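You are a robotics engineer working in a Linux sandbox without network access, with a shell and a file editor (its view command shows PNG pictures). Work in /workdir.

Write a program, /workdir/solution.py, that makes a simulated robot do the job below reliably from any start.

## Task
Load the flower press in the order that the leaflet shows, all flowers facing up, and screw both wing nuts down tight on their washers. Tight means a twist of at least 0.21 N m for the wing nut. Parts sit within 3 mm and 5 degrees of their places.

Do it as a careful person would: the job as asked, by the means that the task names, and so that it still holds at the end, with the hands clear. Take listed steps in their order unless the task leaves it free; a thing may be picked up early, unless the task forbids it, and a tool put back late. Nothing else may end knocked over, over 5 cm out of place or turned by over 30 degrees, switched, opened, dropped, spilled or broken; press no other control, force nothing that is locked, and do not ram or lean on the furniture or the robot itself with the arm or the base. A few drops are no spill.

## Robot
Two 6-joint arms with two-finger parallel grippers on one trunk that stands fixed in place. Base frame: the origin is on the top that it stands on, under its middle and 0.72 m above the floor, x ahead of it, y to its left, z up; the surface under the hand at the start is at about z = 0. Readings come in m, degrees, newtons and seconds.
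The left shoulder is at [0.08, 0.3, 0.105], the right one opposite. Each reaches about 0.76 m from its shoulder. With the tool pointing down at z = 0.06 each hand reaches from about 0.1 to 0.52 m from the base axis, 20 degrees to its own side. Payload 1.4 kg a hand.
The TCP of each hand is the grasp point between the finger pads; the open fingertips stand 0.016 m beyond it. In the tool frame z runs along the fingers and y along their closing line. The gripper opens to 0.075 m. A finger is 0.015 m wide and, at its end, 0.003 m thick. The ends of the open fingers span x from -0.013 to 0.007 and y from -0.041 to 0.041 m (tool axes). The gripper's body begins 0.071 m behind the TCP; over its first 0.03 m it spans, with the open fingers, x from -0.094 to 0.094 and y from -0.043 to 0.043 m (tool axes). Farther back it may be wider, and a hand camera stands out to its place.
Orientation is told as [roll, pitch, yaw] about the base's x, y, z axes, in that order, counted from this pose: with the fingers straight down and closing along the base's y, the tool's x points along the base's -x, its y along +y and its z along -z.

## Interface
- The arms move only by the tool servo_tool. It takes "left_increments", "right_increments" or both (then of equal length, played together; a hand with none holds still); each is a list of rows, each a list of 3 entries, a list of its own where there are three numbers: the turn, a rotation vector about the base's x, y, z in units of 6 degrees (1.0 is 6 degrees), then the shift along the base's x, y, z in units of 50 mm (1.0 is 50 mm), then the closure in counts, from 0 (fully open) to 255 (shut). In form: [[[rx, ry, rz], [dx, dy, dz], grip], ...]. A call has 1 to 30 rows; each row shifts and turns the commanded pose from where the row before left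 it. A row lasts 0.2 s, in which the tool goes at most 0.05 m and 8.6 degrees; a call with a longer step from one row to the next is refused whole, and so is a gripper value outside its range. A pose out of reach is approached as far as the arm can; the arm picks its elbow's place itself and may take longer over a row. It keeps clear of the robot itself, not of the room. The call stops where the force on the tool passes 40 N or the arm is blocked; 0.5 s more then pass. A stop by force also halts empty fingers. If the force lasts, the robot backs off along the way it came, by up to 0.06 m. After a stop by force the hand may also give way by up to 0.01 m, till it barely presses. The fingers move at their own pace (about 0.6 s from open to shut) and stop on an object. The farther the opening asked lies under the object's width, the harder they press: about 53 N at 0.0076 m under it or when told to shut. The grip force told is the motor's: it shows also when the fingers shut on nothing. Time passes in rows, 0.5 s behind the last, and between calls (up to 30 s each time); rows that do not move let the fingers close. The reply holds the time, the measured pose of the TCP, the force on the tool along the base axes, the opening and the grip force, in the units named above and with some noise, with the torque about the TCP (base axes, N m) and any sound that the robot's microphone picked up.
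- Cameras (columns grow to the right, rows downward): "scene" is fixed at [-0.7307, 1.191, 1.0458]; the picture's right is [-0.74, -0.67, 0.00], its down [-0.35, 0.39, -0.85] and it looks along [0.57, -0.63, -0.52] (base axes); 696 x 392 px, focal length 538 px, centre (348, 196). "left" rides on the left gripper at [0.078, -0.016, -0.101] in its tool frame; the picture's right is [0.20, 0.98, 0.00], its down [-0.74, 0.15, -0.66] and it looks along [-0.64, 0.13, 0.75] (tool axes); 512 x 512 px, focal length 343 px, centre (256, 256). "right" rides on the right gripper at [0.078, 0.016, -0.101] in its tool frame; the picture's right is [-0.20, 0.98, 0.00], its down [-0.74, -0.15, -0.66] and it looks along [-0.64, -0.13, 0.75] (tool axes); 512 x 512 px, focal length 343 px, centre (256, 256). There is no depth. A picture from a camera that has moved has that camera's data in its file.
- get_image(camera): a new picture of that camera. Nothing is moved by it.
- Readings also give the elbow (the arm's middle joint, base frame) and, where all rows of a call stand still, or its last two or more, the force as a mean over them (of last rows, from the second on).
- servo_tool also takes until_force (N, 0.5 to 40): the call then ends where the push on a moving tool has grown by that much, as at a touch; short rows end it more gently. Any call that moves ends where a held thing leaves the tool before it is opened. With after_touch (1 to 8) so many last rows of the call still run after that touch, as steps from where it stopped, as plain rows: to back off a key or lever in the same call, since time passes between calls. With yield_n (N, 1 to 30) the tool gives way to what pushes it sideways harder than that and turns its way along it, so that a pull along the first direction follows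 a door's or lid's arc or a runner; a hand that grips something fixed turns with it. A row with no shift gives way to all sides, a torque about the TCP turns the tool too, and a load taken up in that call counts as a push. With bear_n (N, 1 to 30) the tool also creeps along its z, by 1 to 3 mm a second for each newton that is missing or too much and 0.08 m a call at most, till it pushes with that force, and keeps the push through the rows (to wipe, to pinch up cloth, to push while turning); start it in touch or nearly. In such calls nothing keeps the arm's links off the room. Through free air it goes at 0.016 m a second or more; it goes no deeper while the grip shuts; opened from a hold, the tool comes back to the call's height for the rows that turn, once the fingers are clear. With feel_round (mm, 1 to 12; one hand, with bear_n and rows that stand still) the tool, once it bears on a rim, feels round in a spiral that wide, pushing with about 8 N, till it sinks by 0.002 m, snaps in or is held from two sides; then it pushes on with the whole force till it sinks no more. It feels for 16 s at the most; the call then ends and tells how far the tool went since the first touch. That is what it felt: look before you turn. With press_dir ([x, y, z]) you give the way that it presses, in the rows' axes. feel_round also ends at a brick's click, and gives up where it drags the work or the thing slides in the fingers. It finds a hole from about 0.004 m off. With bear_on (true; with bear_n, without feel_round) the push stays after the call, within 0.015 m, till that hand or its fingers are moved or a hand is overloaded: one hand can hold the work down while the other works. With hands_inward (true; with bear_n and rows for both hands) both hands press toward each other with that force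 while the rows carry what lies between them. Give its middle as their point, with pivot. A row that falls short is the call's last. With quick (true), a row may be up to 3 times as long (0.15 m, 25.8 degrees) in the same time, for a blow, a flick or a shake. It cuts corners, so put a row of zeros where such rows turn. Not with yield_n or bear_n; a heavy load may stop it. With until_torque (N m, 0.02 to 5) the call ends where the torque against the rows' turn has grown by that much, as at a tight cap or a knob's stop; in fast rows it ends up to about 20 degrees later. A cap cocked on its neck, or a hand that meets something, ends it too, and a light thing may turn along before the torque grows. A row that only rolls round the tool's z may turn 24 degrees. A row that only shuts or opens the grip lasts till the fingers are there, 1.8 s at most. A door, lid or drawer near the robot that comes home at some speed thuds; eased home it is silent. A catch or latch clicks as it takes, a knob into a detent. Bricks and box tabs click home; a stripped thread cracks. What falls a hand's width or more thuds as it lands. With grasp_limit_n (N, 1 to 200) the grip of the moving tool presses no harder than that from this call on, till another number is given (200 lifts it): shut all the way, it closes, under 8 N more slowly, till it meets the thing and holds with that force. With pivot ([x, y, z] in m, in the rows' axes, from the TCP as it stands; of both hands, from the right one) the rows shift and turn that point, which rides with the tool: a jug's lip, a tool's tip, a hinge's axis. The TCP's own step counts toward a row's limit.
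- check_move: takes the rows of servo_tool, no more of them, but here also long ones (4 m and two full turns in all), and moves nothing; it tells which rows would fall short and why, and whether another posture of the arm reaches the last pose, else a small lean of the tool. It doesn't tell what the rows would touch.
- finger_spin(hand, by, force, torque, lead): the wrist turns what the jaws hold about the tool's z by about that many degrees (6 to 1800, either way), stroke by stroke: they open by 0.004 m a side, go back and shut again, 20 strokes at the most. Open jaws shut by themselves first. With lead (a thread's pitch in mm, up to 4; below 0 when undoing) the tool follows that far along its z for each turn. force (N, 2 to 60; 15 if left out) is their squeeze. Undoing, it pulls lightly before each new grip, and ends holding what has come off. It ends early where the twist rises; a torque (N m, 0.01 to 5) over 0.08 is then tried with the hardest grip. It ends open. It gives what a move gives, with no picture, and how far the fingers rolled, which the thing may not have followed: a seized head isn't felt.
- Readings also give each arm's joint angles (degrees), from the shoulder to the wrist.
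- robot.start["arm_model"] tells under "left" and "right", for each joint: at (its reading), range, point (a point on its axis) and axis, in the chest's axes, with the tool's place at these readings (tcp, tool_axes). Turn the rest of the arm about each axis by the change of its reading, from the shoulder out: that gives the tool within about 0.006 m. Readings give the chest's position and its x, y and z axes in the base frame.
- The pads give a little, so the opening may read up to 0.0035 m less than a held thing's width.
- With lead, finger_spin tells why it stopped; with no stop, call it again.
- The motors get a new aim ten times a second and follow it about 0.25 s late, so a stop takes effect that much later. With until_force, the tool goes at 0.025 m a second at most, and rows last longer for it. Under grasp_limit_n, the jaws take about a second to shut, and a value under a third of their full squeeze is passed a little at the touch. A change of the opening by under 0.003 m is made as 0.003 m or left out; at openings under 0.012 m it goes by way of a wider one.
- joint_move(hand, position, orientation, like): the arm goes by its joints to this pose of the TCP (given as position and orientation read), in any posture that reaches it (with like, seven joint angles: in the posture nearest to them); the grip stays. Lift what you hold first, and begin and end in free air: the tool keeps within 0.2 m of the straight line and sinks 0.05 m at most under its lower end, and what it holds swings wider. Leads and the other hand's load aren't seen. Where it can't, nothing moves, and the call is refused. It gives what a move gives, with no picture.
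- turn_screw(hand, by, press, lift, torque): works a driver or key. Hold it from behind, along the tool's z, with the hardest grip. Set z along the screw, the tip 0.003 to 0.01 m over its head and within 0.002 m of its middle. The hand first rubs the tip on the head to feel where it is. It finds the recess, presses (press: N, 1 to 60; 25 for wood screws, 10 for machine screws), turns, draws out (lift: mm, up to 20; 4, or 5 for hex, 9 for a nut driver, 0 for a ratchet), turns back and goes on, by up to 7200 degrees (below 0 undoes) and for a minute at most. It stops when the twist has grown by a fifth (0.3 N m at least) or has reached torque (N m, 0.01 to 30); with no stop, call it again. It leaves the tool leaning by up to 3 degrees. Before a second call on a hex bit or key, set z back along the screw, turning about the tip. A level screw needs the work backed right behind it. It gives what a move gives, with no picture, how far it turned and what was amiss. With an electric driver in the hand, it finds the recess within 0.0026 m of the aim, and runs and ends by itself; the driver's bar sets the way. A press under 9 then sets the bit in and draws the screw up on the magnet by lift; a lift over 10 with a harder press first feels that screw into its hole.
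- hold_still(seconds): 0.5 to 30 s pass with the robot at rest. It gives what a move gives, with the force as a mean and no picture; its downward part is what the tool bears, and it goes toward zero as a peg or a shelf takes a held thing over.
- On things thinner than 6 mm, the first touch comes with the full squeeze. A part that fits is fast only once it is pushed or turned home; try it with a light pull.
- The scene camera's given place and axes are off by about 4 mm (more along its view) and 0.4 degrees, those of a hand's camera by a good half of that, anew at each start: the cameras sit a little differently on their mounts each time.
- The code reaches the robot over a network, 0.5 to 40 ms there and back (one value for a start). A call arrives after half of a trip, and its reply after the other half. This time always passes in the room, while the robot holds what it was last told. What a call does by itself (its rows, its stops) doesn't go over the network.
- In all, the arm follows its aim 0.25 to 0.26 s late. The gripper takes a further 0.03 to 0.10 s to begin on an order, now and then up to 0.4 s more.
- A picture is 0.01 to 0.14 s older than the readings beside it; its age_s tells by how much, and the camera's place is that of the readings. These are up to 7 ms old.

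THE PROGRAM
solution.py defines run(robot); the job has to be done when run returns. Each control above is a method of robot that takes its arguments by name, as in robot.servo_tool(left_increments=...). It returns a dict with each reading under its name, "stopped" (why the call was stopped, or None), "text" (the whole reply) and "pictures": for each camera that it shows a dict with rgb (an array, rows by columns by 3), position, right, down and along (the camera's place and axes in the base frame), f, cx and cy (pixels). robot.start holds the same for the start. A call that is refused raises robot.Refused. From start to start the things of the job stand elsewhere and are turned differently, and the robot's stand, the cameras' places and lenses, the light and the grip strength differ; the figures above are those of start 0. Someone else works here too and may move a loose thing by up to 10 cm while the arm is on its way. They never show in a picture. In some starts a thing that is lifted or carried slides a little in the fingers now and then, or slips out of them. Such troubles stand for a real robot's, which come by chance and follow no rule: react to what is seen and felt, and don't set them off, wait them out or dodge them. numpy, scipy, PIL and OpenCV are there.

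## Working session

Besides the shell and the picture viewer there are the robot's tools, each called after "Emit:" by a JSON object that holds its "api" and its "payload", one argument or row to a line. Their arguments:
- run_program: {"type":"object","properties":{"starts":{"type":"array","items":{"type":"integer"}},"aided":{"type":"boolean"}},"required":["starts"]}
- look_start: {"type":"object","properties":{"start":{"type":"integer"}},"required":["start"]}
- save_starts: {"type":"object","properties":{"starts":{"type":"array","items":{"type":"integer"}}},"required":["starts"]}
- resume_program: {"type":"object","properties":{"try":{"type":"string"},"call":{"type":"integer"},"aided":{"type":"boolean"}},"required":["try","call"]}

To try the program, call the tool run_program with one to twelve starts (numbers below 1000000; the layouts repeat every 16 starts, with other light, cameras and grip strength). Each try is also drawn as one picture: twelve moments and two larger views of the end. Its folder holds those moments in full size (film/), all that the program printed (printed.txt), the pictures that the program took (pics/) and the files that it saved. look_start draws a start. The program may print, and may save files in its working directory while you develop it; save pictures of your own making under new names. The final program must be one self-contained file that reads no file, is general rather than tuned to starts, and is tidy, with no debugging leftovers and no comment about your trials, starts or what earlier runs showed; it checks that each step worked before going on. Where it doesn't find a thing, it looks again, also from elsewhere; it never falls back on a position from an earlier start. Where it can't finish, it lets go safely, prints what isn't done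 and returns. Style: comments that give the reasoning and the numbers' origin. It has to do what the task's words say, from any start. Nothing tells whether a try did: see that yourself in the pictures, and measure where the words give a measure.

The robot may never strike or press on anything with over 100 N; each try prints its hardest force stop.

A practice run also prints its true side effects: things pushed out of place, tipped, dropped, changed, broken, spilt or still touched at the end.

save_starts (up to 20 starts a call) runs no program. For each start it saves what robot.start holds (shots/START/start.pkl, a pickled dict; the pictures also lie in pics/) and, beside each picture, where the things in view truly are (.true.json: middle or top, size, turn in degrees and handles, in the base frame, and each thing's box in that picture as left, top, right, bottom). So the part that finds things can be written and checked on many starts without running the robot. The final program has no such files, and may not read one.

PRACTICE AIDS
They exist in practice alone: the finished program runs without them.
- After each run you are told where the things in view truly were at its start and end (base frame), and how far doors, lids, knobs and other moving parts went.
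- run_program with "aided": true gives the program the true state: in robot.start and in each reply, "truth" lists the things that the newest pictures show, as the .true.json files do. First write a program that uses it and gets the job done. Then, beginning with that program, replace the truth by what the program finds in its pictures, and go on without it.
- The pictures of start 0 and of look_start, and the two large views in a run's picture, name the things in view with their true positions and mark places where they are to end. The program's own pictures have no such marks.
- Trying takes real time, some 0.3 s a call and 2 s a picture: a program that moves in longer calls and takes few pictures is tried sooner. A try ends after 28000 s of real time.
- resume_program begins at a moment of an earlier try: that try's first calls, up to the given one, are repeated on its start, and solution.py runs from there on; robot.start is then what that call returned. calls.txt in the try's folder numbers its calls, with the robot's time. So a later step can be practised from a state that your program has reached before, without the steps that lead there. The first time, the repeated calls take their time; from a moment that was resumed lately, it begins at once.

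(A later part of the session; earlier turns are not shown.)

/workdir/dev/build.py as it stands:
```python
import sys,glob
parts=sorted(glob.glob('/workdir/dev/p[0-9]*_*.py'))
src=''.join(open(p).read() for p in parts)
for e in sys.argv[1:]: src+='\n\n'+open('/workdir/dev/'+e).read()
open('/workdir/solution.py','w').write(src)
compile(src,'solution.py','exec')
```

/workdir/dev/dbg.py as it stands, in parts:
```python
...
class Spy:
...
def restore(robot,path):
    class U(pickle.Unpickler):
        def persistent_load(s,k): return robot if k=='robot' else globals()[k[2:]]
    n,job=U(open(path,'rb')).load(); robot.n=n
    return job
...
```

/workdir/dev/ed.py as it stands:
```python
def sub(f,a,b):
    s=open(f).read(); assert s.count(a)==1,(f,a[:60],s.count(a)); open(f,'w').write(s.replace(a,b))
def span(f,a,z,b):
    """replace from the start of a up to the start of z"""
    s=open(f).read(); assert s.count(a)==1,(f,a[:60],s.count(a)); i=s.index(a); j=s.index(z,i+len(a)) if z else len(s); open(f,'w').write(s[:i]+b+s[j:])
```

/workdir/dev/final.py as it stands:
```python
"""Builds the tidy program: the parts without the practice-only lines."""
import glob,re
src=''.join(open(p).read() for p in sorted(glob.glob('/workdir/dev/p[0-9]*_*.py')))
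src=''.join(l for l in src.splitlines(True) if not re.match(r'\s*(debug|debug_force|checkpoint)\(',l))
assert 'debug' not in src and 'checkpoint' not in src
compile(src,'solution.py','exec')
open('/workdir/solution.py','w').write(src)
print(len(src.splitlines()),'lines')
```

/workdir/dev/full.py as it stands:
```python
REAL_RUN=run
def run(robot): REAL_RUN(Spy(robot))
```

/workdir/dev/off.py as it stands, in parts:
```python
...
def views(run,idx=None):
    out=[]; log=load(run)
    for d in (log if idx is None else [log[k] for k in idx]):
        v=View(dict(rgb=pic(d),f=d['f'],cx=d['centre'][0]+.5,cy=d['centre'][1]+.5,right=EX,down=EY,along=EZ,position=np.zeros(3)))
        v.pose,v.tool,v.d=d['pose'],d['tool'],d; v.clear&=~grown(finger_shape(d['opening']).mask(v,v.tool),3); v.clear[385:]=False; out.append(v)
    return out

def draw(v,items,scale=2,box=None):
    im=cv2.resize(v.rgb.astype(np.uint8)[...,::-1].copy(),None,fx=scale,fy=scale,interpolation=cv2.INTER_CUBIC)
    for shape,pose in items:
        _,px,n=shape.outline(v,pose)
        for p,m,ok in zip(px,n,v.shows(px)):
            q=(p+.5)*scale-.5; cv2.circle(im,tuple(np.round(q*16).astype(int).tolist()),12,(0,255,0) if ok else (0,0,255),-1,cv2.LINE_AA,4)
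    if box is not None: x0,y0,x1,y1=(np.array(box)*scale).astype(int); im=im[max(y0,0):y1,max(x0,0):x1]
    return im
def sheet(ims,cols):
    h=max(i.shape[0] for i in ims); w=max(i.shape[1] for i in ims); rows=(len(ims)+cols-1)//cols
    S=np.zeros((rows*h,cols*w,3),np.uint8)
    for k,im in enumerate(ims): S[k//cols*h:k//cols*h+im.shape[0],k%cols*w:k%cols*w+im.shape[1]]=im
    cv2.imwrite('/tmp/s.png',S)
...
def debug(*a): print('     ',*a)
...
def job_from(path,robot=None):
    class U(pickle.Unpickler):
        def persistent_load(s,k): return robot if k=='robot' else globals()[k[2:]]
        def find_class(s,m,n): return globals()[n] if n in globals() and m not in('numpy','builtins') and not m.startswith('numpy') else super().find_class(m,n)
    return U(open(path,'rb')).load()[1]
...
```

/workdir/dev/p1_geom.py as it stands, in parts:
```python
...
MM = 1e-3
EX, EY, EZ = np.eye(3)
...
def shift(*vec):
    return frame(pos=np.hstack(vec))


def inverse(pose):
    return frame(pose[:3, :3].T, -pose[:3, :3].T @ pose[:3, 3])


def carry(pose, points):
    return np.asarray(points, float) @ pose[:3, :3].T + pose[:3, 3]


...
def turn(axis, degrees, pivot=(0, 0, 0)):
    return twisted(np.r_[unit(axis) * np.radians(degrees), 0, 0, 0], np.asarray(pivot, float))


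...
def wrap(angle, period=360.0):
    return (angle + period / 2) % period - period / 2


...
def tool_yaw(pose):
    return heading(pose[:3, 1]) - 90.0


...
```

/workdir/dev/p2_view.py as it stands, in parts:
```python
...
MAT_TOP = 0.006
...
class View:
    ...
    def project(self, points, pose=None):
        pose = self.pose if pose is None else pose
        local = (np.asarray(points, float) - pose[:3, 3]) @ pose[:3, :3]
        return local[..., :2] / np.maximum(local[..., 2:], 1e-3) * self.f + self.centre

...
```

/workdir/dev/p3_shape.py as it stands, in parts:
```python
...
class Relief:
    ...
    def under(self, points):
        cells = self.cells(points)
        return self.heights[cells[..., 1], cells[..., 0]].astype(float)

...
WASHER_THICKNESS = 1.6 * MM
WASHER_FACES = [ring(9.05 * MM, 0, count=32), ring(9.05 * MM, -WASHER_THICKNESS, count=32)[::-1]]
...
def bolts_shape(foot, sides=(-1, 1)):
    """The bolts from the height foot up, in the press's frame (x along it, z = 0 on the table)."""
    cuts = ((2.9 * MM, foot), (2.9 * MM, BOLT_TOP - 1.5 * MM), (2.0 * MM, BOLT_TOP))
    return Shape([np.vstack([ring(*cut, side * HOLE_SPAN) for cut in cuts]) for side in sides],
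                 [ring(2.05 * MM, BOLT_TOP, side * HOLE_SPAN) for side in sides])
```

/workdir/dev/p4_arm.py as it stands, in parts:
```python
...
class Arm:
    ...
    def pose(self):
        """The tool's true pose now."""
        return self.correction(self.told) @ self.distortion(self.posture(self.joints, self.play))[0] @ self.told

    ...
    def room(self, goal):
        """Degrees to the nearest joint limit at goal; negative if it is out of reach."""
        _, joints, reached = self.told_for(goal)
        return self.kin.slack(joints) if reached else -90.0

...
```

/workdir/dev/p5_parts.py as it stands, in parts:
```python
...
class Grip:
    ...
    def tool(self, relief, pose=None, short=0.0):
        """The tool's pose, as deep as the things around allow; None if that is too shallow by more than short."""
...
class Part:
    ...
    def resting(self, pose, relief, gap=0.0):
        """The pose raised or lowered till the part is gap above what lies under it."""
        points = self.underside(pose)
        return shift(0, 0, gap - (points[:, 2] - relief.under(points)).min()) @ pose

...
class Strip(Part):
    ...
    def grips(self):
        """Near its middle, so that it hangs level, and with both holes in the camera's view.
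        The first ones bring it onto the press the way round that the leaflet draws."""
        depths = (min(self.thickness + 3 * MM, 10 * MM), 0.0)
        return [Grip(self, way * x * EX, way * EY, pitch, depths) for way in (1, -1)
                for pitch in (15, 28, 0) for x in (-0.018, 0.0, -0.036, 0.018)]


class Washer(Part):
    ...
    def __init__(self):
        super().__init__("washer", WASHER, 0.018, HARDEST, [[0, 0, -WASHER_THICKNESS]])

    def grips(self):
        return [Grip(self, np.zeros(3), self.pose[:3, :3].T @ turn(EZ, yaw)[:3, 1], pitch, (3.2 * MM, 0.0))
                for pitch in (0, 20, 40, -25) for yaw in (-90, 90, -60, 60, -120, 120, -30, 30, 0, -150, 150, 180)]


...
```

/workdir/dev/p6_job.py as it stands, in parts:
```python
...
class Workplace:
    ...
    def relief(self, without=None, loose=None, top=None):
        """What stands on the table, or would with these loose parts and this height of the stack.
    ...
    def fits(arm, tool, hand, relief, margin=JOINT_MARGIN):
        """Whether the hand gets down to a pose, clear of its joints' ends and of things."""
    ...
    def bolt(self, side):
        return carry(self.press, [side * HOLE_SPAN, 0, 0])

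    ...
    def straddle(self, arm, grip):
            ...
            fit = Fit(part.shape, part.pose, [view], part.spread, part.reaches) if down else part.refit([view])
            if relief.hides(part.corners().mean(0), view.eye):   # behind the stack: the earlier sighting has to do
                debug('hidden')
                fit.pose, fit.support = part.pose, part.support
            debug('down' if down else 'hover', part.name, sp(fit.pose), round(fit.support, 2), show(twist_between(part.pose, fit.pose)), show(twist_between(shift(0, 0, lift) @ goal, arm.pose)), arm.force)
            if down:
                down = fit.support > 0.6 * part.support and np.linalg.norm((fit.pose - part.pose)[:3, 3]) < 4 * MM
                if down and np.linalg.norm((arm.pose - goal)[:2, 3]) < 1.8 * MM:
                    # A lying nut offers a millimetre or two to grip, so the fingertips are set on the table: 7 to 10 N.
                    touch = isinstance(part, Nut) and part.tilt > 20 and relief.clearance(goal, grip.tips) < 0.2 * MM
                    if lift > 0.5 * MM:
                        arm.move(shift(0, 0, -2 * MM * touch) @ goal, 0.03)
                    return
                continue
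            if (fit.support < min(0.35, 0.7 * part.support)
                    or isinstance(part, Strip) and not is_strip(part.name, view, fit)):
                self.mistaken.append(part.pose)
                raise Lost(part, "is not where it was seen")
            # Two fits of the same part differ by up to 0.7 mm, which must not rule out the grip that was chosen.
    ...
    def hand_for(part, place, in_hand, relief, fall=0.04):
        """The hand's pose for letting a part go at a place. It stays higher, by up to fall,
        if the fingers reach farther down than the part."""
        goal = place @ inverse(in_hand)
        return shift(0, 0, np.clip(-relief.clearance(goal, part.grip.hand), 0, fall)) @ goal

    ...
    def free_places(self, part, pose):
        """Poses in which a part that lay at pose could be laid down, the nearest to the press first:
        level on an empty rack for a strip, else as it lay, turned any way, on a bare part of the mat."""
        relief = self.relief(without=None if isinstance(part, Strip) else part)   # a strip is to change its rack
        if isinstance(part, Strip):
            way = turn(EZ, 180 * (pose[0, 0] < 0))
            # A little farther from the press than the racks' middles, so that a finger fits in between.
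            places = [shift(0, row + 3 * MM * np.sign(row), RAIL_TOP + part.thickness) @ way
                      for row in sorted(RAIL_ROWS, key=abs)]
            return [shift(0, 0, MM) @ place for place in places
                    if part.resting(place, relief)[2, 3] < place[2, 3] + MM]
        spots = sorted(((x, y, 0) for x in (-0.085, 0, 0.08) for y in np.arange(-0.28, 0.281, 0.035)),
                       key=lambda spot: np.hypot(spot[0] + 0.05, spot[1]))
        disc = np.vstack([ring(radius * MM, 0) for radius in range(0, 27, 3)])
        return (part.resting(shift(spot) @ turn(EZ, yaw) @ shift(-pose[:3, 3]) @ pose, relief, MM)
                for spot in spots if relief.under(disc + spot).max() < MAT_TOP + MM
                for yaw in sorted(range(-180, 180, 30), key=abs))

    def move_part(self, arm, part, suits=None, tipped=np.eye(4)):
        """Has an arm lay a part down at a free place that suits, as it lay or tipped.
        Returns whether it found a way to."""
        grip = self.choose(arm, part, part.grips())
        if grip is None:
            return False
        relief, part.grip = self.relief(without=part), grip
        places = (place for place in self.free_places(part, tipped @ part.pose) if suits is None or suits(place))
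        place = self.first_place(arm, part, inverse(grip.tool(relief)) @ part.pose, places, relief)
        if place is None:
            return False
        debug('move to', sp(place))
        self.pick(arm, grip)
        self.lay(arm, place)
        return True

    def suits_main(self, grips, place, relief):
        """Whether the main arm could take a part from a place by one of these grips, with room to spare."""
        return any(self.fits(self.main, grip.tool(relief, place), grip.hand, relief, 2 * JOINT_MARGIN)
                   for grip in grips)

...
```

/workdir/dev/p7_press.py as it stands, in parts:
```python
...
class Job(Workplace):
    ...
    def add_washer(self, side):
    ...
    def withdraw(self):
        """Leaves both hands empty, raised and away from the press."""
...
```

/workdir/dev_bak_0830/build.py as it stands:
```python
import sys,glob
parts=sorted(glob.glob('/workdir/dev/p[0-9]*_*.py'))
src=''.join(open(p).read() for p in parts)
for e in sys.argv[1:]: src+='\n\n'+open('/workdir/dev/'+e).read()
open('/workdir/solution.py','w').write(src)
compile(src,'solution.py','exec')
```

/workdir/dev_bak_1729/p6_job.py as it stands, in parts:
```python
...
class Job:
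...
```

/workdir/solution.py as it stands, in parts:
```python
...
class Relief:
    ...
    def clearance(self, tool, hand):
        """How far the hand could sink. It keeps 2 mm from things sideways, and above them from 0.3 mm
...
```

```bash
cd /workdir/dev; cat > e.py <<'E'
from ed import *
f='p6_job.py'
span(f,'''        return (part.resting(shift(spot) @ turn(EZ, yaw)''','''    def move_part''','''        spots = [spot for spot in spots if relief.under(disc + spot).max() < MAT_TOP + MM]
        if isinstance(part, Washer):   # failing these, the middle of the lid, which both arms reach
            spots.append(self.press[:3, 3])
        return (part.resting(shift(spot) @ turn(EZ, yaw) @ shift(-pose[:3, 3]) @ pose, relief, MM)
                for spot in spots for yaw in sorted(range(-180, 180, 30), key=abs))

''')
E
PYTHONPATH=. python3 e.py; cat > e24.py <<'E'
def run(robot):
    robot=Spy(robot); job=restore(robot,'/workdir/runs/055_start215/ck_r643.pkl')
    job.mistaken=[]; real=Job.persist; first=[1]
    def persist(job,what,step,done):
        if first: first.pop(); job.hint=job.bolt(-1)
        real(job,what,step,done)
    Job.persist=persist
    try:
        for side in (-1,1): job.add_washer(side)
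    except Trouble as e: print('TROUBLE',e)
    job.withdraw()
E
python3 build.py dbg.py e24.py
```

```text
(no output)
```

Emit:
{"api": "resume_program", "payload": {
  "try": "055_start215",
  "call": 643
}}

```text
start 215: the program ran to its end; ended at 1223 s after 128 calls; force stops 0; side effects: none; picture: runs/058_start215/film.png
truly, at the start (base frame, m): corrugated card pad middle [0.275, 0.195, 0.017], turned 0.0 degrees; flower blotter middle [0.275, -0.177, 0.016], turned 0.0 degrees; corrugated card pad middle [0.275, 0.277, 0.017], turned 0.0 degrees; flower blotter middle [0.275, -0.259, 0.016], turned 0.0 degrees; corrugated card pad middle [0.275, 0.359, 0.017], turned 0.0 degrees; flower blotter middle [0.275, -0.095, 0.016], turned 0.0 degrees; corrugated card pad middle [0.275, 0.441, 0.017], turned 0.0 degrees; flower press lid middle [0.275, -0.34, 0.02], turned 0.0 degrees; washer middle [0.19, 0.025, 0.017], turned -90.0 degrees; washer middle [0.19, -0.025, 0.017], turned -90.0 degrees; wing nut middle [0.216, 0.135, 0.011], turned -102.0 degrees; wing nut middle [0.121, -0.071, 0.005], turned 115.0 degrees; flower press base middle [0.275, 0.05, 0.033], turned -90.0 degrees; project board middle [0.275, 0.05, 0.008], turned -90.0 degrees; leaflet middle [0.509, 0.02, 0.273], turned -94.0 degrees; yellow t-shirt middle [0.14, 0.64, 0.032], its own corners (two of the hem, then the upper outer ends) [[0.144, 0.561, 0.001], [0.141, 0.633, 0.001], [0.244, 0.679, 0.001], [0.065, 0.579, 0.001]], the middle of its top edge [0.165, 0.734, 0.002], 21% lying open
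truly, at the end (base frame, m): corrugated card pad middle [0.276, 0.05, 0.02], turned -90.0 degrees; flower blotter middle [0.276, 0.05, 0.023], turned -90.0 degrees; corrugated card pad middle [0.276, 0.05, 0.026], turned -90.0 degrees; flower blotter middle [0.276, 0.051, 0.029], turned -90.0 degrees; corrugated card pad middle [0.275, 0.051, 0.032], turned -90.0 degrees; flower blotter middle [0.274, 0.05, 0.034], turned -90.0 degrees; corrugated card pad middle [0.274, 0.051, 0.037], turned -90.0 degrees; flower press lid middle [0.276, 0.05, 0.044], turned -90.0 degrees; washer middle [0.274, 0.134, 0.05], turned 24.0 degrees; washer middle [0.261, 0.167, 0.007], turned 59.0 degrees; wing nut middle [0.184, 0.086, 0.012], turned -69.0 degrees; wing nut middle [0.121, -0.071, 0.005], turned 115.0 degrees; yellow t-shirt middle [0.14, 0.64, 0.032], its own corners (two of the hem, then the upper outer ends) [[0.144, 0.561, 0.001], [0.141, 0.633, 0.001], [0.244, 0.679, 0.001], [0.065, 0.579, 0.001]], the middle of its top edge [0.165, 0.734, 0.002], 21% lying open
Trying again: the washer lies where neither hand gets at it.
Trying again: the washer lies where neither hand gets at it.
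Trying again: the washer lies where neither hand gets at it.
Trying again: the washer lies where neither hand gets at it.
Trying again: the washer lies where neither hand gets at it.
Trying again: the washer lies where neither hand gets at it.
Trying again: the washer lies where neither hand gets at it.
Trying again: the washer lies where neither hand gets at it.
TROUBLE putting a washer on has failed 8 times
```

```bash
cd /workdir/dev; sed -e 's/array//g' -e 's/  */ /g' ../runs/058_start215/debug.txt | grep -vE 'moved|note' | cut -c1-110 | head -60
```

```text
[0 #646] leaning 0.42 90 -178 [-3.74 84.56 59.34]
[0 #647] grip left washer True 0 0 2 [-2.84 84.59 72.14] 19 0.002
[0 #648] move to [ 65.13 39.12 -102.66 -85. 105. 15.86]
[1 #650] hover washer [ 130.22 -0.13 -123.65 -4.53 83.79 59.17] 0.38 [ 0.13 -3.41 -2.15 -0.79 -0.77 -0.17] [-0
[2 #653] down washer [-140.64 0.77 111.92 -4.68 83.4 58.99] 0.36 [ 0.24 -10.01 -0.74 -0.16 -0.39 -0.18] [-0. 0
[2 #654] closed 0.0155 51.7 [ 4.4 -4.4 1.3]
[3 #655] gripped [-1.59 -0.12 -0.08 -0.03 0.31 0.67] 0.49 [123.19 -2.37 129.84 0.08 -0.16 13.55]
[4 #667] grip left washer True 0 0 -90 [-85.17 106.57 22.3 ] 32 0.002
[5 #670] hover washer [ -0.05 -0.14 -0. -85.2 107.87 7.6 ] 0.37 [-0.01 -0.14 -0. -0.03 0.4 -0. ] [ 0.11 0.11 -
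[6 #672] down washer [ -0.43 -0.22 0. -85.25 108.28 7.61] 0.32 [-0.38 -0.09 0. -0.05 0.41 0.01] [-0.06 0. -0.2
[6 #674] closed 0.0157 51.6 [ 0. -1.6 4. ]
[7 #675] gripped [ 0.03 0.01 -0. 0.12 -1.33 0. ] 0.37 [-127.69 -126.83 -0.29 -0.68 0.02 14.62]
[8 #678] track [ 1.03 0.05 0.37 0.88 82.88 72.4 ] slip [ 1.05 -0.14 -0. 0.16 -0.3 -0.07] 0.62 0.6
[9 #682] track [ 0.54 -0.06 0.17 -0.4 83.28 57.17] slip [ 0.62 -0.01 0. -0.08 -0.19 0.08] 0.56 0.55
[9 #682] entered [-0.74 0.12] [-3.43]
[10 #687] washer [-0. 0.02 0. -1.05 0.51 -0.43] 0.64
[10 #687] press [ -0. -0. -89.98 -0.05 0.13 0. ] 0.44 [([-0.49, -0.1 ]), ([ 0.03, -0.1 ])]
[10 #687] DONE putting a washer on 827.6
[10 #688] grip left washer True 0 0 90 [-14.37 117.84 22.3 ] 7 0
[10 #688] RECOVER the washer lies where neither hand gets at it
[10 #688] checkpoint r688 688
[11 #691] washer [-0.01 0.02 -0. -0.79 0.06 -0.12] 0.02
[11 #691] press [ -0. -0. -89.94 0.07 0.48 0. ] 0.59 [([0.07, 0.35]), ([0.18, 0.35])]
[13 #699] grip left washer True 0 0 90 [-14.11 117.78 22.3 ] 7 0
[13 #699] RECOVER the washer lies where neither hand gets at it
[13 #699] checkpoint r699 699
[14 #702] washer [-0.01 0.04 -0. -1.3 -0.11 -0.29] 0.02
[14 #702] press [ -0. -0. -89.86 -0.06 0.5 0. ] 0.63 [([-0.25, 0.02]), ([-0.02, 0.02])]
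[16 #710] grip left washer True 0 0 90 [-14.12 117.82 22.3 ] 7 0
[16 #710] RECOVER the washer lies where neither hand gets at it
[16 #710] checkpoint r710 710
[17 #713] washer [-0.02 0.03 -0. -1.13 0.02 -0.21] 0.02
[17 #713] press [ -0. -0. -90. 0.11 0.49 0. ] 0.66 [([ 0.37, -0. ]), ([-0.03, -0. ])]
[19 #721] grip left washer True 0 0 90 [-14.07 117.77 22.3 ] 7 0
[19 #721] RECOVER the washer lies where neither hand gets at it
[19 #721] checkpoint r721 721
[20 #724] washer [-0.01 0.03 -0. -0.67 -0.15 -0.2 ] 0.02
[20 #724] press [ -0. -0. -89.88 -0.09 0.46 0. ] 0.6 [([-0.37, -0.03]), ([-0.01, -0.03])]
[22 #732] grip left washer True 0 0 -270 [-14.14 117.92 22.3 ] 7 0
[22 #732] RECOVER the washer lies where neither hand gets at it
[22 #732] checkpoint r732 732
[23 #735] washer [-0. 0.02 -0. -0.9 0.13 -0.11] 0.03
[23 #735] press [ -0. -0. -89.82 -0.17 0.49 0. ] 0.59 [([-0.17, 0.03]), ([-0.01, 0.03])]
[25 #743] grip left washer True 0 0 -270 [-14.12 117.82 22.3 ] 7 0
[25 #743] RECOVER the washer lies where neither hand gets at it
[25 #743] checkpoint r743 743
[26 #746] washer [-0.02 0.04 -0. -1.11 -0.29 -0.34] 0.04
[26 #746] press [ -0. -0. -89.53 -0.58 0.48 0. ] 0.59 [([-0.82, -0.01]), ([ 0.01, -0.01])]
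[28 #754] grip left washer True 0 0 90 [-14.09 117.8 22.3 ] 7 0
[28 #754] RECOVER the washer lies where neither hand gets at it
[28 #754] checkpoint r754 754
[29 #757] washer [-0.02 0.03 -0. -0.86 -0.15 -0.23] 0.02
[29 #757] press [ -0. -0. -89.53 -0.56 0.48 0. ] 0.54 [([ 0.01, -0. ]), ([ 0.02, -0. ])]
[31 #765] grip left washer True 0 0 90 [-14.09 117.84 22.3 ] 7 0
[31 #765] RECOVER the washer lies where neither hand gets at it
[31 #765] checkpoint r765 765
[32 #768] washer [-0.01 0.02 0. -1.11 0.1 -0.16] 0.02
[32 #768] press [ -0. -0. -89.84 -0.11 0.47 0. ] 0.61 [([ 0.91, -0.01]), ([ 0. , -0.02])]
```

```bash
cd /workdir/dev; cat > t52.py <<'E'
exec(open('off.py').read())
job=job_from('/workdir/runs/058_start215/ck_r699.pkl')
w=Washer(); w.pose=shift(-.0141,.117,.0076); job.loose.append(w)
print(job.main.hand, job.top)
relief=job.relief(without=w)
gs=w.grips(); usual=gs[:len(gs)//2]
for arm in job.arms:
    print(arm.hand,'take',[(g.pitch,round(tool_yaw(g.tool(relief))),round(arm.room(g.tool(relief)))) for g in gs if job.fits(arm,g.tool(relief),g.hand,relief)])
g=[g for g in gs if job.fits(job.helper,g.tool(relief),g.hand,relief)][0]; w.grip=g
ih=inverse(g.tool(relief))@w.pose
import collections
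res=collections.OrderedDict()
for place in job.free_places(w,w.pose):
    k=tuple(np.round(place[:3,3]*1e3).astype(int).tolist()); r=res.setdefault(k,[0,0])
    r[0]+=job.suits_main(usual,place,relief); r[1]+=job.fits(job.helper,job.hand_for(w,place,ih,relief,0),g.hand,relief)
print(res)
E
python3 t52.py
```

```text
right 0.05000000000000001
left take [(0, 90, 7)]
right take []
OrderedDict({(-85, 70, 7): [12, np.int64(0)], (-85, 105, 7): [12, np.int64(0)], (-85, -105, 7): [12, np.int64(0)], (80, 0, 7): [0, 0], (80, -35, 7): [0, 0], (80, 35, 7): [0, 0], (-85, -140, 7): [12, np.int64(0)], (-85, 140, 7): [0, np.int64(0)], (80, -70, 7): [0, 0], (80, 70, 7): [0, 0], (0, -140, 7): [12, np.int64(0)], (0, 140, 7): [0, np.int64(0)], (80, -105, 7): [0, 0], (80, 105, 7): [0, 0], (-85, -175, 7): [12, np.int64(0)], (-85, 175, 7): [0, np.int64(0)], (0, -175, 7): [12, np.int64(0)], (0, 175, 7): [0, np.int64(0)], (-85, -210, 7): [12, np.int64(0)], (-85, 210, 7): [0, np.int64(0)], (0, -210, 7): [12, 0], (0, 210, 7): [0, np.int64(0)], (80, -175, 7): [0, 0], (80, 175, 7): [0, 0], (-85, 245, 7): [0, np.int64(0)], (-85, -245, 7): [12, 0], (0, 245, 7): [0, np.int64(0)], (0, -245, 7): [12, 0], (-85, -280, 7): [12, 0], (-85, 280, 7): [0, np.int64(0)], (0, -280, 7): [12, 0], (0, 280, 7): [0, np.int64(0)], (0, 0, 51): [12, np.int64(0)]})
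```

```bash
cd /workdir/dev; cat > e.py <<'E'
from ed import *
f='p5_parts.py'
sub(f,'''[[0, 0, -WASHER_THICKNESS]])

''','''[[0, 0, -WASHER_THICKNESS]])

    def underside(self, pose):
        return carry(pose, np.vstack(WASHER_FACES))

''')
E
PYTHONPATH=. python3 e.py; python3 t52.py | cut -c1-420; python3 build.py dbg.py e24.py
```

```text
right 0.05000000000000001
left take [(0, 90, 7)]
right take []
OrderedDict({(-85, 70, 9): [12, np.int64(3)], (-85, 105, 9): [12, np.int64(7)], (-85, -105, 9): [12, np.int64(7)], (80, 0, 9): [0, 0], (80, -35, 9): [0, 0], (80, 35, 9): [0, 0], (-85, -140, 9): [12, np.int64(8)], (-85, 140, 9): [12, np.int64(9)], (80, -70, 9): [0, 0], (80, 70, 9): [0, 0], (0, -140, 9): [12, np.int64(2)], (0, 140, 9): [12, np.int64(2)], (80, -105, 9): [0, 0], (80, 105, 9): [0, 0], (-85, -175, 9): [12,
```

Emit:
{"api": "resume_program", "payload": {
  "try": "055_start215",
  "call": 643
}}

```text
start 215: the program ran to its end; ended at 977 s after 156 calls; force stops 0; side effects: none; picture: runs/059_start215/film.png
truly, at the start (base frame, m): corrugated card pad middle [0.275, 0.195, 0.017], turned 0.0 degrees; flower blotter middle [0.275, -0.177, 0.016], turned 0.0 degrees; corrugated card pad middle [0.275, 0.277, 0.017], turned 0.0 degrees; flower blotter middle [0.275, -0.259, 0.016], turned 0.0 degrees; corrugated card pad middle [0.275, 0.359, 0.017], turned 0.0 degrees; flower blotter middle [0.275, -0.095, 0.016], turned 0.0 degrees; corrugated card pad middle [0.275, 0.441, 0.017], turned 0.0 degrees; flower press lid middle [0.275, -0.34, 0.02], turned 0.0 degrees; washer middle [0.19, 0.025, 0.017], turned -90.0 degrees; washer middle [0.19, -0.025, 0.017], turned -90.0 degrees; wing nut middle [0.216, 0.135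, 0.011], turned -102.0 degrees; wing nut middle [0.121, -0.071, 0.005], turned 115.0 degrees; flower press base middle [0.275, 0.05, 0.033], turned -90.0 degrees; project board middle [0.275, 0.05, 0.008], turned -90.0 degrees; leaflet middle [0.509, 0.02, 0.273], turned -94.0 degrees; yellow t-shirt middle [0.14, 0.64, 0.032], its own corners (two of the hem, then the upper outer ends) [[0.144, 0.561, 0.001], [0.141, 0.633, 0.001], [0.244, 0.679, 0.001], [0.065, 0.579, 0.001]], the middle of its top edge [0.165, 0.734, 0.002], 21% lying open
truly, at the end (base frame, m): corrugated card pad middle [0.276, 0.05, 0.02], turned -90.0 degrees; flower blotter middle [0.276, 0.05, 0.023], turned -90.0 degrees; corrugated card pad middle [0.276, 0.05, 0.026], turned -90.0 degrees; flower blotter middle [0.276, 0.051, 0.029], turned -90.0 degrees; corrugated card pad middle [0.276, 0.051, 0.032], turned -90.0 degrees; flower blotter middle [0.275, 0.05, 0.034], turned -90.0 degrees; corrugated card pad middle [0.275, 0.051, 0.037], turned -90.0 degrees; flower press lid middle [0.276, 0.051, 0.044], turned -90.0 degrees; washer middle [0.275, 0.133, 0.05], turned 21.0 degrees; washer middle [0.275, -0.033, 0.05], turned 24.0 degrees; wing nut middle [0.184, 0.086, 0.012], turned -69.0 degrees; wing nut middle [0.121, -0.071, 0.005], turned 115.0 degrees; yellow t-shirt middle [0.14, 0.64, 0.032], its own corners (two of the hem, then the upper outer ends) [[0.144, 0.561, 0.001], [0.141, 0.633, 0.001], [0.244, 0.679, 0.001], [0.065, 0.579, 0.001]], the middle of its top edge [0.165, 0.734, 0.002], 21% lying open
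Trying again: the washer lies where neither hand gets at it.
Trying again: the washer was missed by the right hand.
Trying again: the washer was missed by the right hand.
```

```bash
cd /workdir/dev; sed -e 's/array//g' -e 's/  */ /g' ../runs/059_start215/debug.txt | grep -vE 'moved|note|checkp|press' | cut -c1-110 | sed -n 14,50p
```

```text
[9 #686] track [-1.15 -0.22 0.08 0.05 82.36 54.67] slip [-1.37 -0.22 0.01 0.41 -1.99 -2.57] 0.46 0.44
[9 #686] entered [-0.76 1.01] [-3.29]
[10 #691] washer [ 0.08 0.05 -0. -0.17 0.32 -0.3 ] 0.62
[10 #691] DONE putting a washer on 831.7
[10 #692] RECOVER the washer lies where neither hand gets at it
[11 #695] washer [-0.03 0.03 -0. -1.21 0. -0.23] 0.01
[16 #713] grip left washer True 0 0 -270 [-14.11 117.96 22.3 ] 7 0
[16 #714] move to [ 0.02 -0.07 -30. -85. 70. 8.61]
[17 #718] hidden
[17 #718] hover washer [ 0.04 -0.06 0. -14.11 117.06 7.59] 0.68 [0. 0. 0. 0. 0. 0.] [-0. 0.02 -0.01 -0.55 0.03
[18 #721] hidden
[18 #721] down washer [ 0.04 -0.06 0. -14.11 117.06 7.59] 0.68 [0. 0. 0. 0. 0. 0.] [ 0.04 0.09 0.07 0.07 0.06 
[18 #723] closed 0.0157 52.0 [-0.3 0.4 4.7]
[19 #724] gripped [ 0. -0.01 -0. -1.87 0.52 0.02] 0.13 [-127.21 127.3 -0.14 0.03 2.06 15.27]
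[19 #733] grip right washer True 0 0 -270 [-85. 70.9 22.3] 12 0.002
[20 #736] hover washer [ -0.21 -0.03 -30. -83.93 68.67 8.59] 0.56 [-0.21 0.1 -0. 1.07 -1.33 -0.02] [-0.21 -0.1
[21 #739] down washer [ -0.57 -0.04 -30. -83.77 68.51 8.58] 0.44 [-0.35 0.08 -0. 0.16 -0.16 -0.01] [-0.15 0.15
[21 #741] closed 0.0 38.1 [-2.2 -3. 1.1]
[21 #742] RECOVER the washer was missed by the right hand
[22 #747] washer [ 0. -0. 0. -0.03 0.07 0.03] 0.01
[23 #753] grip right washer True 0 0 90 [-85.17 69.76 22.3 ] 12 0.002
[24 #756] hover washer [ -0.22 0.07 0. -85.18 68.99 7.59] 0.56 [-0.15 0.08 -0. -0.02 0.14 -0.01] [ 0.08 0.09 -
[25 #760] down washer [ -0.51 0.19 -0. -85.03 68.89 7.58] 0.45 [-0.29 0.11 -0. 0.15 -0.1 -0.01] [ 0.06 0.2 0.0
[25 #762] closed 0.0 39.7 [1. 2.5 1.6]
[25 #763] RECOVER the washer was missed by the right hand
[26 #768] washer [-0.11 0.11 0. -1.51 -1.51 -1.02] 0.03
[27 #774] grip right washer True 0 0 90 [-85.16 69.75 22.3 ] 12 0.002
[28 #777] hover washer [ 0.06 0.07 0. -85.05 69.11 7.6 ] 0.55 [0.12 0. 0. 0.11 0.26 0. ] [ 0.02 -0.01 0.07 1.2
[29 #780] down washer [ -0.07 0.16 -0. -85.09 68.86 7.59] 0.39 [-0.13 0.1 -0. -0.04 -0.25 -0.01] [-0.39 0.15 0
[29 #782] closed 0.0156 52.0 [-0.7 -2.8 0. ]
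[30 #783] gripped [-0.07 0.03 -0. 0.09 0.32 -0.02] 0.51 [ 127.05 -127.06 -0.14 1.75 0.04 15.24]
[31 #788] track [ 0.86 0.33 -0.1 0.07 -83.04 71.73] slip [1.12 0. 0. 0.08 0.19 0.1 ] 0.73 0.7
[32 #791] track [ 0.58 -0.93 0.02 0.13 -82.57 57.33] slip [ 0.43 -0.99 -0. 0.23 -0.02 0.02] 0.61 0.59
[32 #791] entered [0.01 0.07] [-3.25]
[33 #796] washer [-0.08 0.08 0. -0.5 -0.61 -0.68] 0.74
[33 #796] DONE putting a washer on 970.3
```

```bash
cd /workdir/dev; cat > e.py <<'E'
from ed import *
f='p6_job.py'
span(f,'''                    # A lying nut offers a millimetre''','''                    if lift > 0.5''','''                    # A washer or a lying nut offers a millimetre or two to grip,
                    # so the fingertips are set on what it lies on, with 7 to 10 N.
                    low = isinstance(part, Washer) or isinstance(part, Nut) and part.tilt > 20
                    touch = low and relief.clearance(goal, grip.tips) < 0.2 * MM
''')
E
PYTHONPATH=. python3 e.py; python3 final.py; python3 lint.py; awk 'length>120' ../solution.py; cp ../solution.py ../final_v3.py; cp -r /workdir/dev /workdir/dev_bak_1130; python3 build.py dbg.py full.py
```

```text
2482 lines
unused def run
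unused local step let_go
```

Emit:
{"api": "run_program", "payload": {
  "starts": [215,218]
}}

```text
start 215: the program ran to its end; ended at 1498 s after 1072 calls; force stops 0; side effects: none; picture: runs/060_start215/film.png
truly, at the start (base frame, m): corrugated card pad middle [0.275, 0.195, 0.017], turned 0.0 degrees; flower blotter middle [0.275, -0.177, 0.016], turned 0.0 degrees; corrugated card pad middle [0.275, 0.277, 0.017], turned 0.0 degrees; flower blotter middle [0.275, -0.259, 0.016], turned 0.0 degrees; corrugated card pad middle [0.275, 0.359, 0.017], turned 0.0 degrees; flower blotter middle [0.275, -0.095, 0.016], turned 0.0 degrees; corrugated card pad middle [0.275, 0.441, 0.017], turned 0.0 degrees; flower press lid middle [0.275, -0.34, 0.02], turned 0.0 degrees; washer middle [0.19, 0.025, 0.017], turned -90.0 degrees; washer middle [0.19, -0.025, 0.017], turned -90.0 degrees; wing nut middle [0.216, 0.135, 0.011], turned -102.0 degrees; wing nut middle [0.121, -0.071, 0.005], turned 115.0 degrees; flower press base middle [0.275, 0.05, 0.033], turned -90.0 degrees; project board middle [0.275, 0.05, 0.008], turned -90.0 degrees; leaflet middle [0.509, 0.02, 0.273], turned -94.0 degrees; yellow t-shirt middle [0.14, 0.64, 0.032], its own corners (two of the hem, then the upper outer ends) [[0.144, 0.561, 0.001], [0.141, 0.633, 0.001], [0.244, 0.679, 0.001], [0.065, 0.579, 0.001]], the middle of its top edge [0.165, 0.734, 0.002], 21% lying open
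truly, at the end (base frame, m): corrugated card pad middle [0.274, 0.049, 0.02], turned -90.0 degrees; flower blotter middle [0.274, 0.049, 0.023], turned -90.0 degrees; corrugated card pad middle [0.274, 0.049, 0.026], turned -90.0 degrees; flower blotter middle [0.274, 0.05, 0.029], turned -90.0 degrees; corrugated card pad middle [0.274, 0.05, 0.032], turned -90.0 degrees; flower blotter middle [0.274, 0.049, 0.035], turned -90.0 degrees; corrugated card pad middle [0.274, 0.049, 0.038], turned -90.0 degrees; flower press lid middle [0.274, 0.05, 0.045], turned -90.0 degrees; washer middle [0.275, 0.132, 0.05], turned -32.0 degrees; washer middle [0.274, -0.033, 0.05], turned -89.0 degrees; wing nut middle [0.274, -0.033, 0.06], turned 171.0 degrees; wing nut middle [0.275, 0.133, 0.06], turned 113.0 degrees; yellow t-shirt middle [0.14, 0.64, 0.032], its own corners (two of the hem, then the upper outer ends) [[0.144, 0.561, 0.001], [0.141, 0.633, 0.001], [0.244, 0.679, 0.001], [0.065, 0.579, 0.001]], the middle of its top edge [0.165, 0.734, 0.002], 21% lying open
The press is loaded as the leaflet shows, and both wing nuts are tight.

start 218: the program ran to its end; ended at 305 s after 263 calls; force stops 0; side effects: none; picture: runs/060_start218/film.png
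truly, at the start (base frame, m): corrugated card pad middle [0.275, 0.195, 0.017], turned 0.0 degrees; flower blotter middle [0.275, -0.177, 0.016], turned 0.0 degrees; corrugated card pad middle [0.275, 0.277, 0.017], turned 0.0 degrees; flower blotter middle [0.275, -0.259, 0.016], turned 0.0 degrees; corrugated card pad middle [0.275, 0.359, 0.017], turned 0.0 degrees; flower blotter middle [0.275, -0.095, 0.016], turned 0.0 degrees; corrugated card pad middle [0.275, 0.441, 0.017], turned 0.0 degrees; flower press lid middle [0.275, -0.34, 0.02], turned 0.0 degrees; flower press base middle [0.275, 0.05, 0.033], turned -90.0 degrees; project board middle [0.275, 0.05, 0.008], turned -90.0 degrees; leaflet middle [0.534, -0.014, 0.273], turned -94.0 degrees; filled resin mould middle [0.7, 0.33, 0.146], turned 90.0 degrees; yellow t-shirt middle [0.14, 0.64, 0.032], its own corners (two of the hem, then the upper outer ends) [[0.144, 0.561, 0.001], [0.141, 0.633, 0.001], [0.244, 0.679, 0.001], [0.065, 0.579, 0.001]], the middle of its top edge [0.165, 0.734, 0.002], 21% lying open; dish of teal paint middle [0.71, 0.44, 0.148], turned 90.0 degrees
truly, at the end (base frame, m): corrugated card pad middle [0.276, 0.049, 0.02], turned -90.0 degrees; flower blotter middle [0.276, 0.05, 0.023], turned -90.0 degrees; corrugated card pad middle [0.274, 0.053, 0.061], turned -91.0 degrees; flower blotter middle [0.275, -0.259, 0.016], turned 0.0 degrees; corrugated card pad middle [0.275, 0.359, 0.017], turned 0.0 degrees; flower blotter middle [0.275, -0.095, 0.016], turned 0.0 degrees; corrugated card pad middle [0.275, 0.441, 0.017], turned 0.0 degrees; flower press lid middle [0.275, -0.34, 0.02], turned 0.0 degrees; washer middle [0.19, -0.025, 0.017], turned -90.0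 degrees; wing nut middle [0.07, -0.048, 0.005], turned 121.0 degrees; wing nut middle [0.143, -0.013, 0.006], turned -48.0 degrees; yellow t-shirt middle [0.14, 0.64, 0.032], its own corners (two of the hem, then the upper outer ends) [[0.144, 0.561, 0.001], [0.141, 0.633, 0.001], [0.244, 0.679, 0.001], [0.065, 0.579, 0.001]], the middle of its top edge [0.165, 0.734, 0.002], 21% lying open; leaflet middle [0.037, -0.403, -0.187], turned -90.0 degrees; flower press base middle [0.275, 0.05, 0.033], turned -90.0 degrees; project board middle [0.275, 0.05, 0.008], turned -90.0 degrees
Trying again: the pad has slipped out of the left hand.
Trying again: the pad has slipped out of the left hand.
Trying again: the pad does not go onto the bolts.
Not finished: there is no place for the pad.
Still to be fitted: 3 x pad, 1 x yellow blotter, 1 x purple blotter, 1 x lid, 2 x washer, 2 x wing nut
```

```bash
cd /workdir/dev; sed -e 's/array//g' -e 's/  */ /g' ../runs/060_start218/debug.txt | sed -n '/checkpoint read/,$p' | grep -vE 'moved|note|checkp|hover|down |closed' | cut -c1-125 | tail -62
```

```text
[25 #89] RECOVER the pad has slipped out of the left hand
[26 #91] press [ 0. 0. -90.2 -0.31 -0.12 0. ] 0.42 [([0. , 0.09]), ([-0.19, 0.09])]
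[27 #95] grip left pad True 15 0 -1 [-11.58 140.81 35.07] 41 0.002
[30 #104] gripped [-0.22 0.13 0.28 0.39 -0.75 -0.13] 0.61 [ -0.39 -165.04 -0.11 -13.9 0.06 21.18]
[30 #106] RECOVER the pad has slipped out of the left hand
[31 #110] press [ 0. 0. -90.1 -0.27 -0.24 0. ] 0.43 [([-0.11, -0.12]), ([ 0.18, -0.12])]
[32 #114] grip left pad True 15 0 0 [-11.19 140.05 35.07] 41 0.002
[35 #122] gripped [-0.07 0.15 -0.13 0.2 -0.31 -0.14] 0.62 [ -0.47 -165.22 -0.59 -15.22 0.07 19.93]
[36 #125] track [ -0.11 -1.51 -89.77 2.54 -3.23 76.28] slip [ 0.16 -0.08 -0.02 0.05 0.06 -0.2 ] 0.61 0.61
[37 #129] track [ 0.1 -0.07 -89.96 -0.86 -0.36 58.62] slip [ 0.36 0.05 -0.07 -0.06 -0.13 -0.01] 0.59 0.6
[37 #129] entered [-0.83 -0.53 -0.29 -0.51] [-4.28 -4.42]
[38 #136] placed pad [ 0.01 -0.04 -0.15 0.46 -0.25 0.15] 0.48 pad [0.49 0.34]
[38 #136] press [ 0. 0. -90.2 -0.62 -0.25 0. ] 0.44 [([-0.21, -0.01]), ([-0.48, -0.01])]
[38 #136] DONE laying the pad 177.6
[38 #137] grip left pink blotter True 28 0 0 [ -22.84 -226.81 27.39] 13 0.002
[38 #140] look 39 l straddle [ 0.47 -0.17 0.03 0.09 -0.54 -2.72]
[41 #146] gripped [-0.19 0.04 -0.02 -0.06 0.18 -0. ] 0.68 [ 0.38 -152.35 -0.28 -15.58 -0.1 17.87]
[42 #151] track [ -0.45 -0.05 -90.29 -1.06 -0.1 74.73] slip [ 0.04 -0.21 -0.04 0.04 -0.02 0.23] 0.59 0.59
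[43 #157] track [ 0.14 0.05 -90.2 -1.01 1.17 57.07] slip [ 0.01 0.11 -0.03 -0.07 -0.02 -0.14] 0.58 0.58
[43 #157] entered [-0.42 1.01 -0.35 1.02] [-3.74 -4.09]
[44 #164] placed pink blotter [ 0.01 -0.02 0.22 -0.96 0.97 0.16] 0.57 pink blotter [0.56 0.3 ]
[44 #164] press [ 0. 0. -90.97 -0.98 -0.81 0. ] 0.46 [([ 0.76, -0.57]), ([-1.48, -0.54])]
[44 #164] DONE laying the pink blotter 207.1
[44 #165] grip left pad True 15 0 0 [-19.8 227.4 28.05] 33 0.002
[47 #173] gripped [-0.21 0.21 0.16 0.21 -1.16 -0.21] 0.64 [ -0.7 -165.26 -0.08 -17.23 0.13 12.64]
[48 #177] track [ 3.06 2.8 -91.58 -0.61 -0.74 71.67] slip [ 0.13 3.62 -0.3 -0.06 -0.05 -3.36] 0.58 0.22
[49 #182] track [ -2.38 -2.48 -91.09 -0.91 -0.53 59.63] slip [ 0.15 -3.27 -0.02 -0.06 -0.06 0.87] 0.55 0.18
[49 #182] entered [ 0.24 -0.47 -0.1 -0.21] [-7.8 1.08]
[50 #184] track [ -3.3 -2.87 -91.05 -0.84 -0.48 58.45] slip [-0.16 -3.65 -0.1 -0.13 -0.04 0.85] 0.5 0.17
[50 #184] entered [ 0.22 -0.56 0.02 -0.14] [-10.17 1.1 ]
[51 #187] press [ 0. 0. -90.95 -1.06 -0.27 0. ] 0.63 [([-0.1 , 0.54])]
[52 #189] track [ -0.62 0.12 -90.68 -1.1 0.66 72.38] slip [-0.41 -0.02 0. -0.13 0.05 0.07] 0.59 0.59
[53 #194] track [ -1.38 -1.5 -90.92 -0.23 -0.86 61.16] slip [ 0.17 -1.73 -0.02 0.02 -0.01 0.24] 0.56 0.5
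[53 #194] entered [ 0.65 -1.07 0.99 -0.97] [-4.09 0.14]
[54 #196] track [ -3.24 -3.1 -90.7 -0.49 -0.64 57.95] slip [ 0.14 -3.88 -0.06 0.03 -0.02 0.99] 0.5 0.16
[54 #196] entered [ 0.15 -1.28 0.96 -0.83] [-10.79 0.72]
[55 #199] press [ 0. 0. -90.94 -1.16 -0.25 0. ] 0.64 [([-0.12, 0.02])]
[56 #201] track [ -0.4 -0.03 -90.58 -1.12 0.26 72.68] slip [-0.16 -0.02 0.02 -0.17 -0. 0.08] 0.6 0.6
[57 #206] track [ -2.44 -2.1 -91.11 -1.46 0.78 59.4 ] slip [-0.23 -2.96 -0.04 0.09 0. 0.7 ] 0.54 0.31
[57 #206] entered [-0.18 0.27 -0.46 0.57] [-7.66 0.49]
[58 #208] track [ -3.2 -2.59 -91.01 -1.01 -0.7 58.43] slip [-0.1 -3.13 -0.07 -0.2 0. 0.76] 0.54 0.28
[58 #208] entered [ 0.1 -1.33 0.13 -0.88] [-9.76 0.66]
[59 #211] press [ 0. 0. -90.96 -1.08 -0.29 0. ] 0.6 [([ 0.1 , -0.04])]
[60 #213] track [ 0.39 -0.7 -90.73 0.02 -0.8 71.66] slip [ 0.45 -0.13 0. -0.04 -0.03 -0.07] 0.54 0.54
[61 #220] track [ -2.61 -1.61 -90.91 -1.42 -0.18 59.84] slip [-0.59 -2.74 -0.06 -0.04 0.04 0.61] 0.56 0.33
[61 #220] entered [-0.62 -0.64 -0.16 -0.32] [-6.89 0.6 ]
[62 #222] track [ -2.37 -2.83 -91.01 -1.22 -0.66 59.02] slip [ 0.34 -3.1 -0.01 -0.23 -0.05 0.74] 0.59 0.3
[62 #222] entered [-0.18 -1.23 -0.07 -0.78] [-8.58 0.65]
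[63 #225] press [ 0. 0. -90.95 -1.1 -0.29 0. ] 0.53 [([-0.02, 0. ])]
[64 #227] track [ 0.04 -0.77 -90.66 -0.21 -1.06 72.33] slip [ 0.5 -0.16 -0.05 0.1 -0.05 -0.13] 0.57 0.56
[65 #232] track [ -0.25 1.25 -90.69 -1.81 1.45 64.51] slip [-1. 0.49 0.21 0.2 -0.05 1.56] 0.56 0.51
[65 #232] entered [-0.92 1.28 -0.25 1.51] [0.61 0.15]
[66 #234] track [ -0.08 0.75 -90.74 -1.77 1.47 64.11] slip [-0.5 0.38 0.07 0.67 -0.04 3.9 ] 0.59 0.26
[66 #234] entered [-1.23 1.25 -0.18 1.51] [1.92 0.32]
[67 #237] press [ 0. 0. -90.99 -0.87 0.04 0. ] 0.6 [([0.29, 0.33])]
[68 #239] track [ 1.38 -1.74 -90.88 0.09 0.57 71.95] slip [ 1.8 -0.3 -0.11 0.06 -0.08 0.14] 0.57 0.55
[69 #251] track [ -2.93 -2.29 -91.11 -1.76 0.19 59.37] slip [-0.13 -3.47 -0.16 -0.1 -0.08 1.15] 0.56 0.29
[69 #251] entered [-0.99 -0.78 -0.87 -0.21] [-8.19 0.98]
[70 #253] track [ -0.99 -4.04 -90.78 0.04 -0.28 58.29] slip [ 2. -3.16 0.01 -0.26 -0.16 0.28] 0.6 0.28
[70 #253] entered [ 0.58 -1.24 1.48 -0.67] [-9.06 -0.31]
[71 #256] press [ 0. 0. -91.01 -0.76 -0.03 0. ] 0.53 [([ 0.14, -0.08])]
[71 #257] RECOVER the pad does not go onto the bolts
```

```bash
cd /workdir/dev; cat > t52.py <<'E'
exec(open('off.py').read())
vs=views('060_start218',[26,38,44])
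ims=[]
for v,(yaw,x,y,foot) in zip(vs,((-90.2,-.31,-.12,19),(-90.2,-.62,-.25,23),(-90.97,-.98,-.81,25))):
    P=shift(x*MM,y*MM,0)@turn(EZ,yaw)
    a,b=v.project(np.array([0,-.083,.04])).astype(int)
    ims.append(draw(v,[(bolts_shape(foot*MM),P)],5,(a-30,b-35,a+30,b+35)))
sheet(ims,3)
import re,glob
rows=[]
for p in sorted(glob.glob('/workdir/runs/0[3-6]*/debug.txt')):
    t=open(p).read(); a=t.split('checkpoint lid')[0]
    y=[float(m.split()[2]) for m in re.findall(r'\] press \[([^\]]*)\]',a)]
    if len(y)>=8 and 'restored' not in t: rows.append((p.split('/')[3],wrap(np.array(y)+90,180)))
al=np.concatenate([r[1] for r in rows]); print(len(rows),len(al),np.percentile(al,[0,1,5,25,50,75,95,99,100]))
for n,y in rows:
    if np.abs(y).max()>.6: print(n,np.round(y[:14],1))
E
python3 t52.py
```

```text
48 468 [-1.27 -1.17 -0.27 -0.03  0.03  0.09  0.31  0.46  0.5 ]
054_start185 [ 0.  -0.   0.  -0.  -0.1 -0.  -0.  -0.  -0.   0.1 -0.2 -0.4 -0.4 -0.6]
054_start218 [-0.2 -1.1 -1.3 -1.2 -1.2 -1.2 -1.1 -1.2 -1.3 -0.2 -0.2 -0.2 -0.2 -0.2]
060_start218 [-0.1 -0.2 -0.1 -0.2 -1.  -1.  -0.9 -1.  -1.  -1.  -1. ]
```

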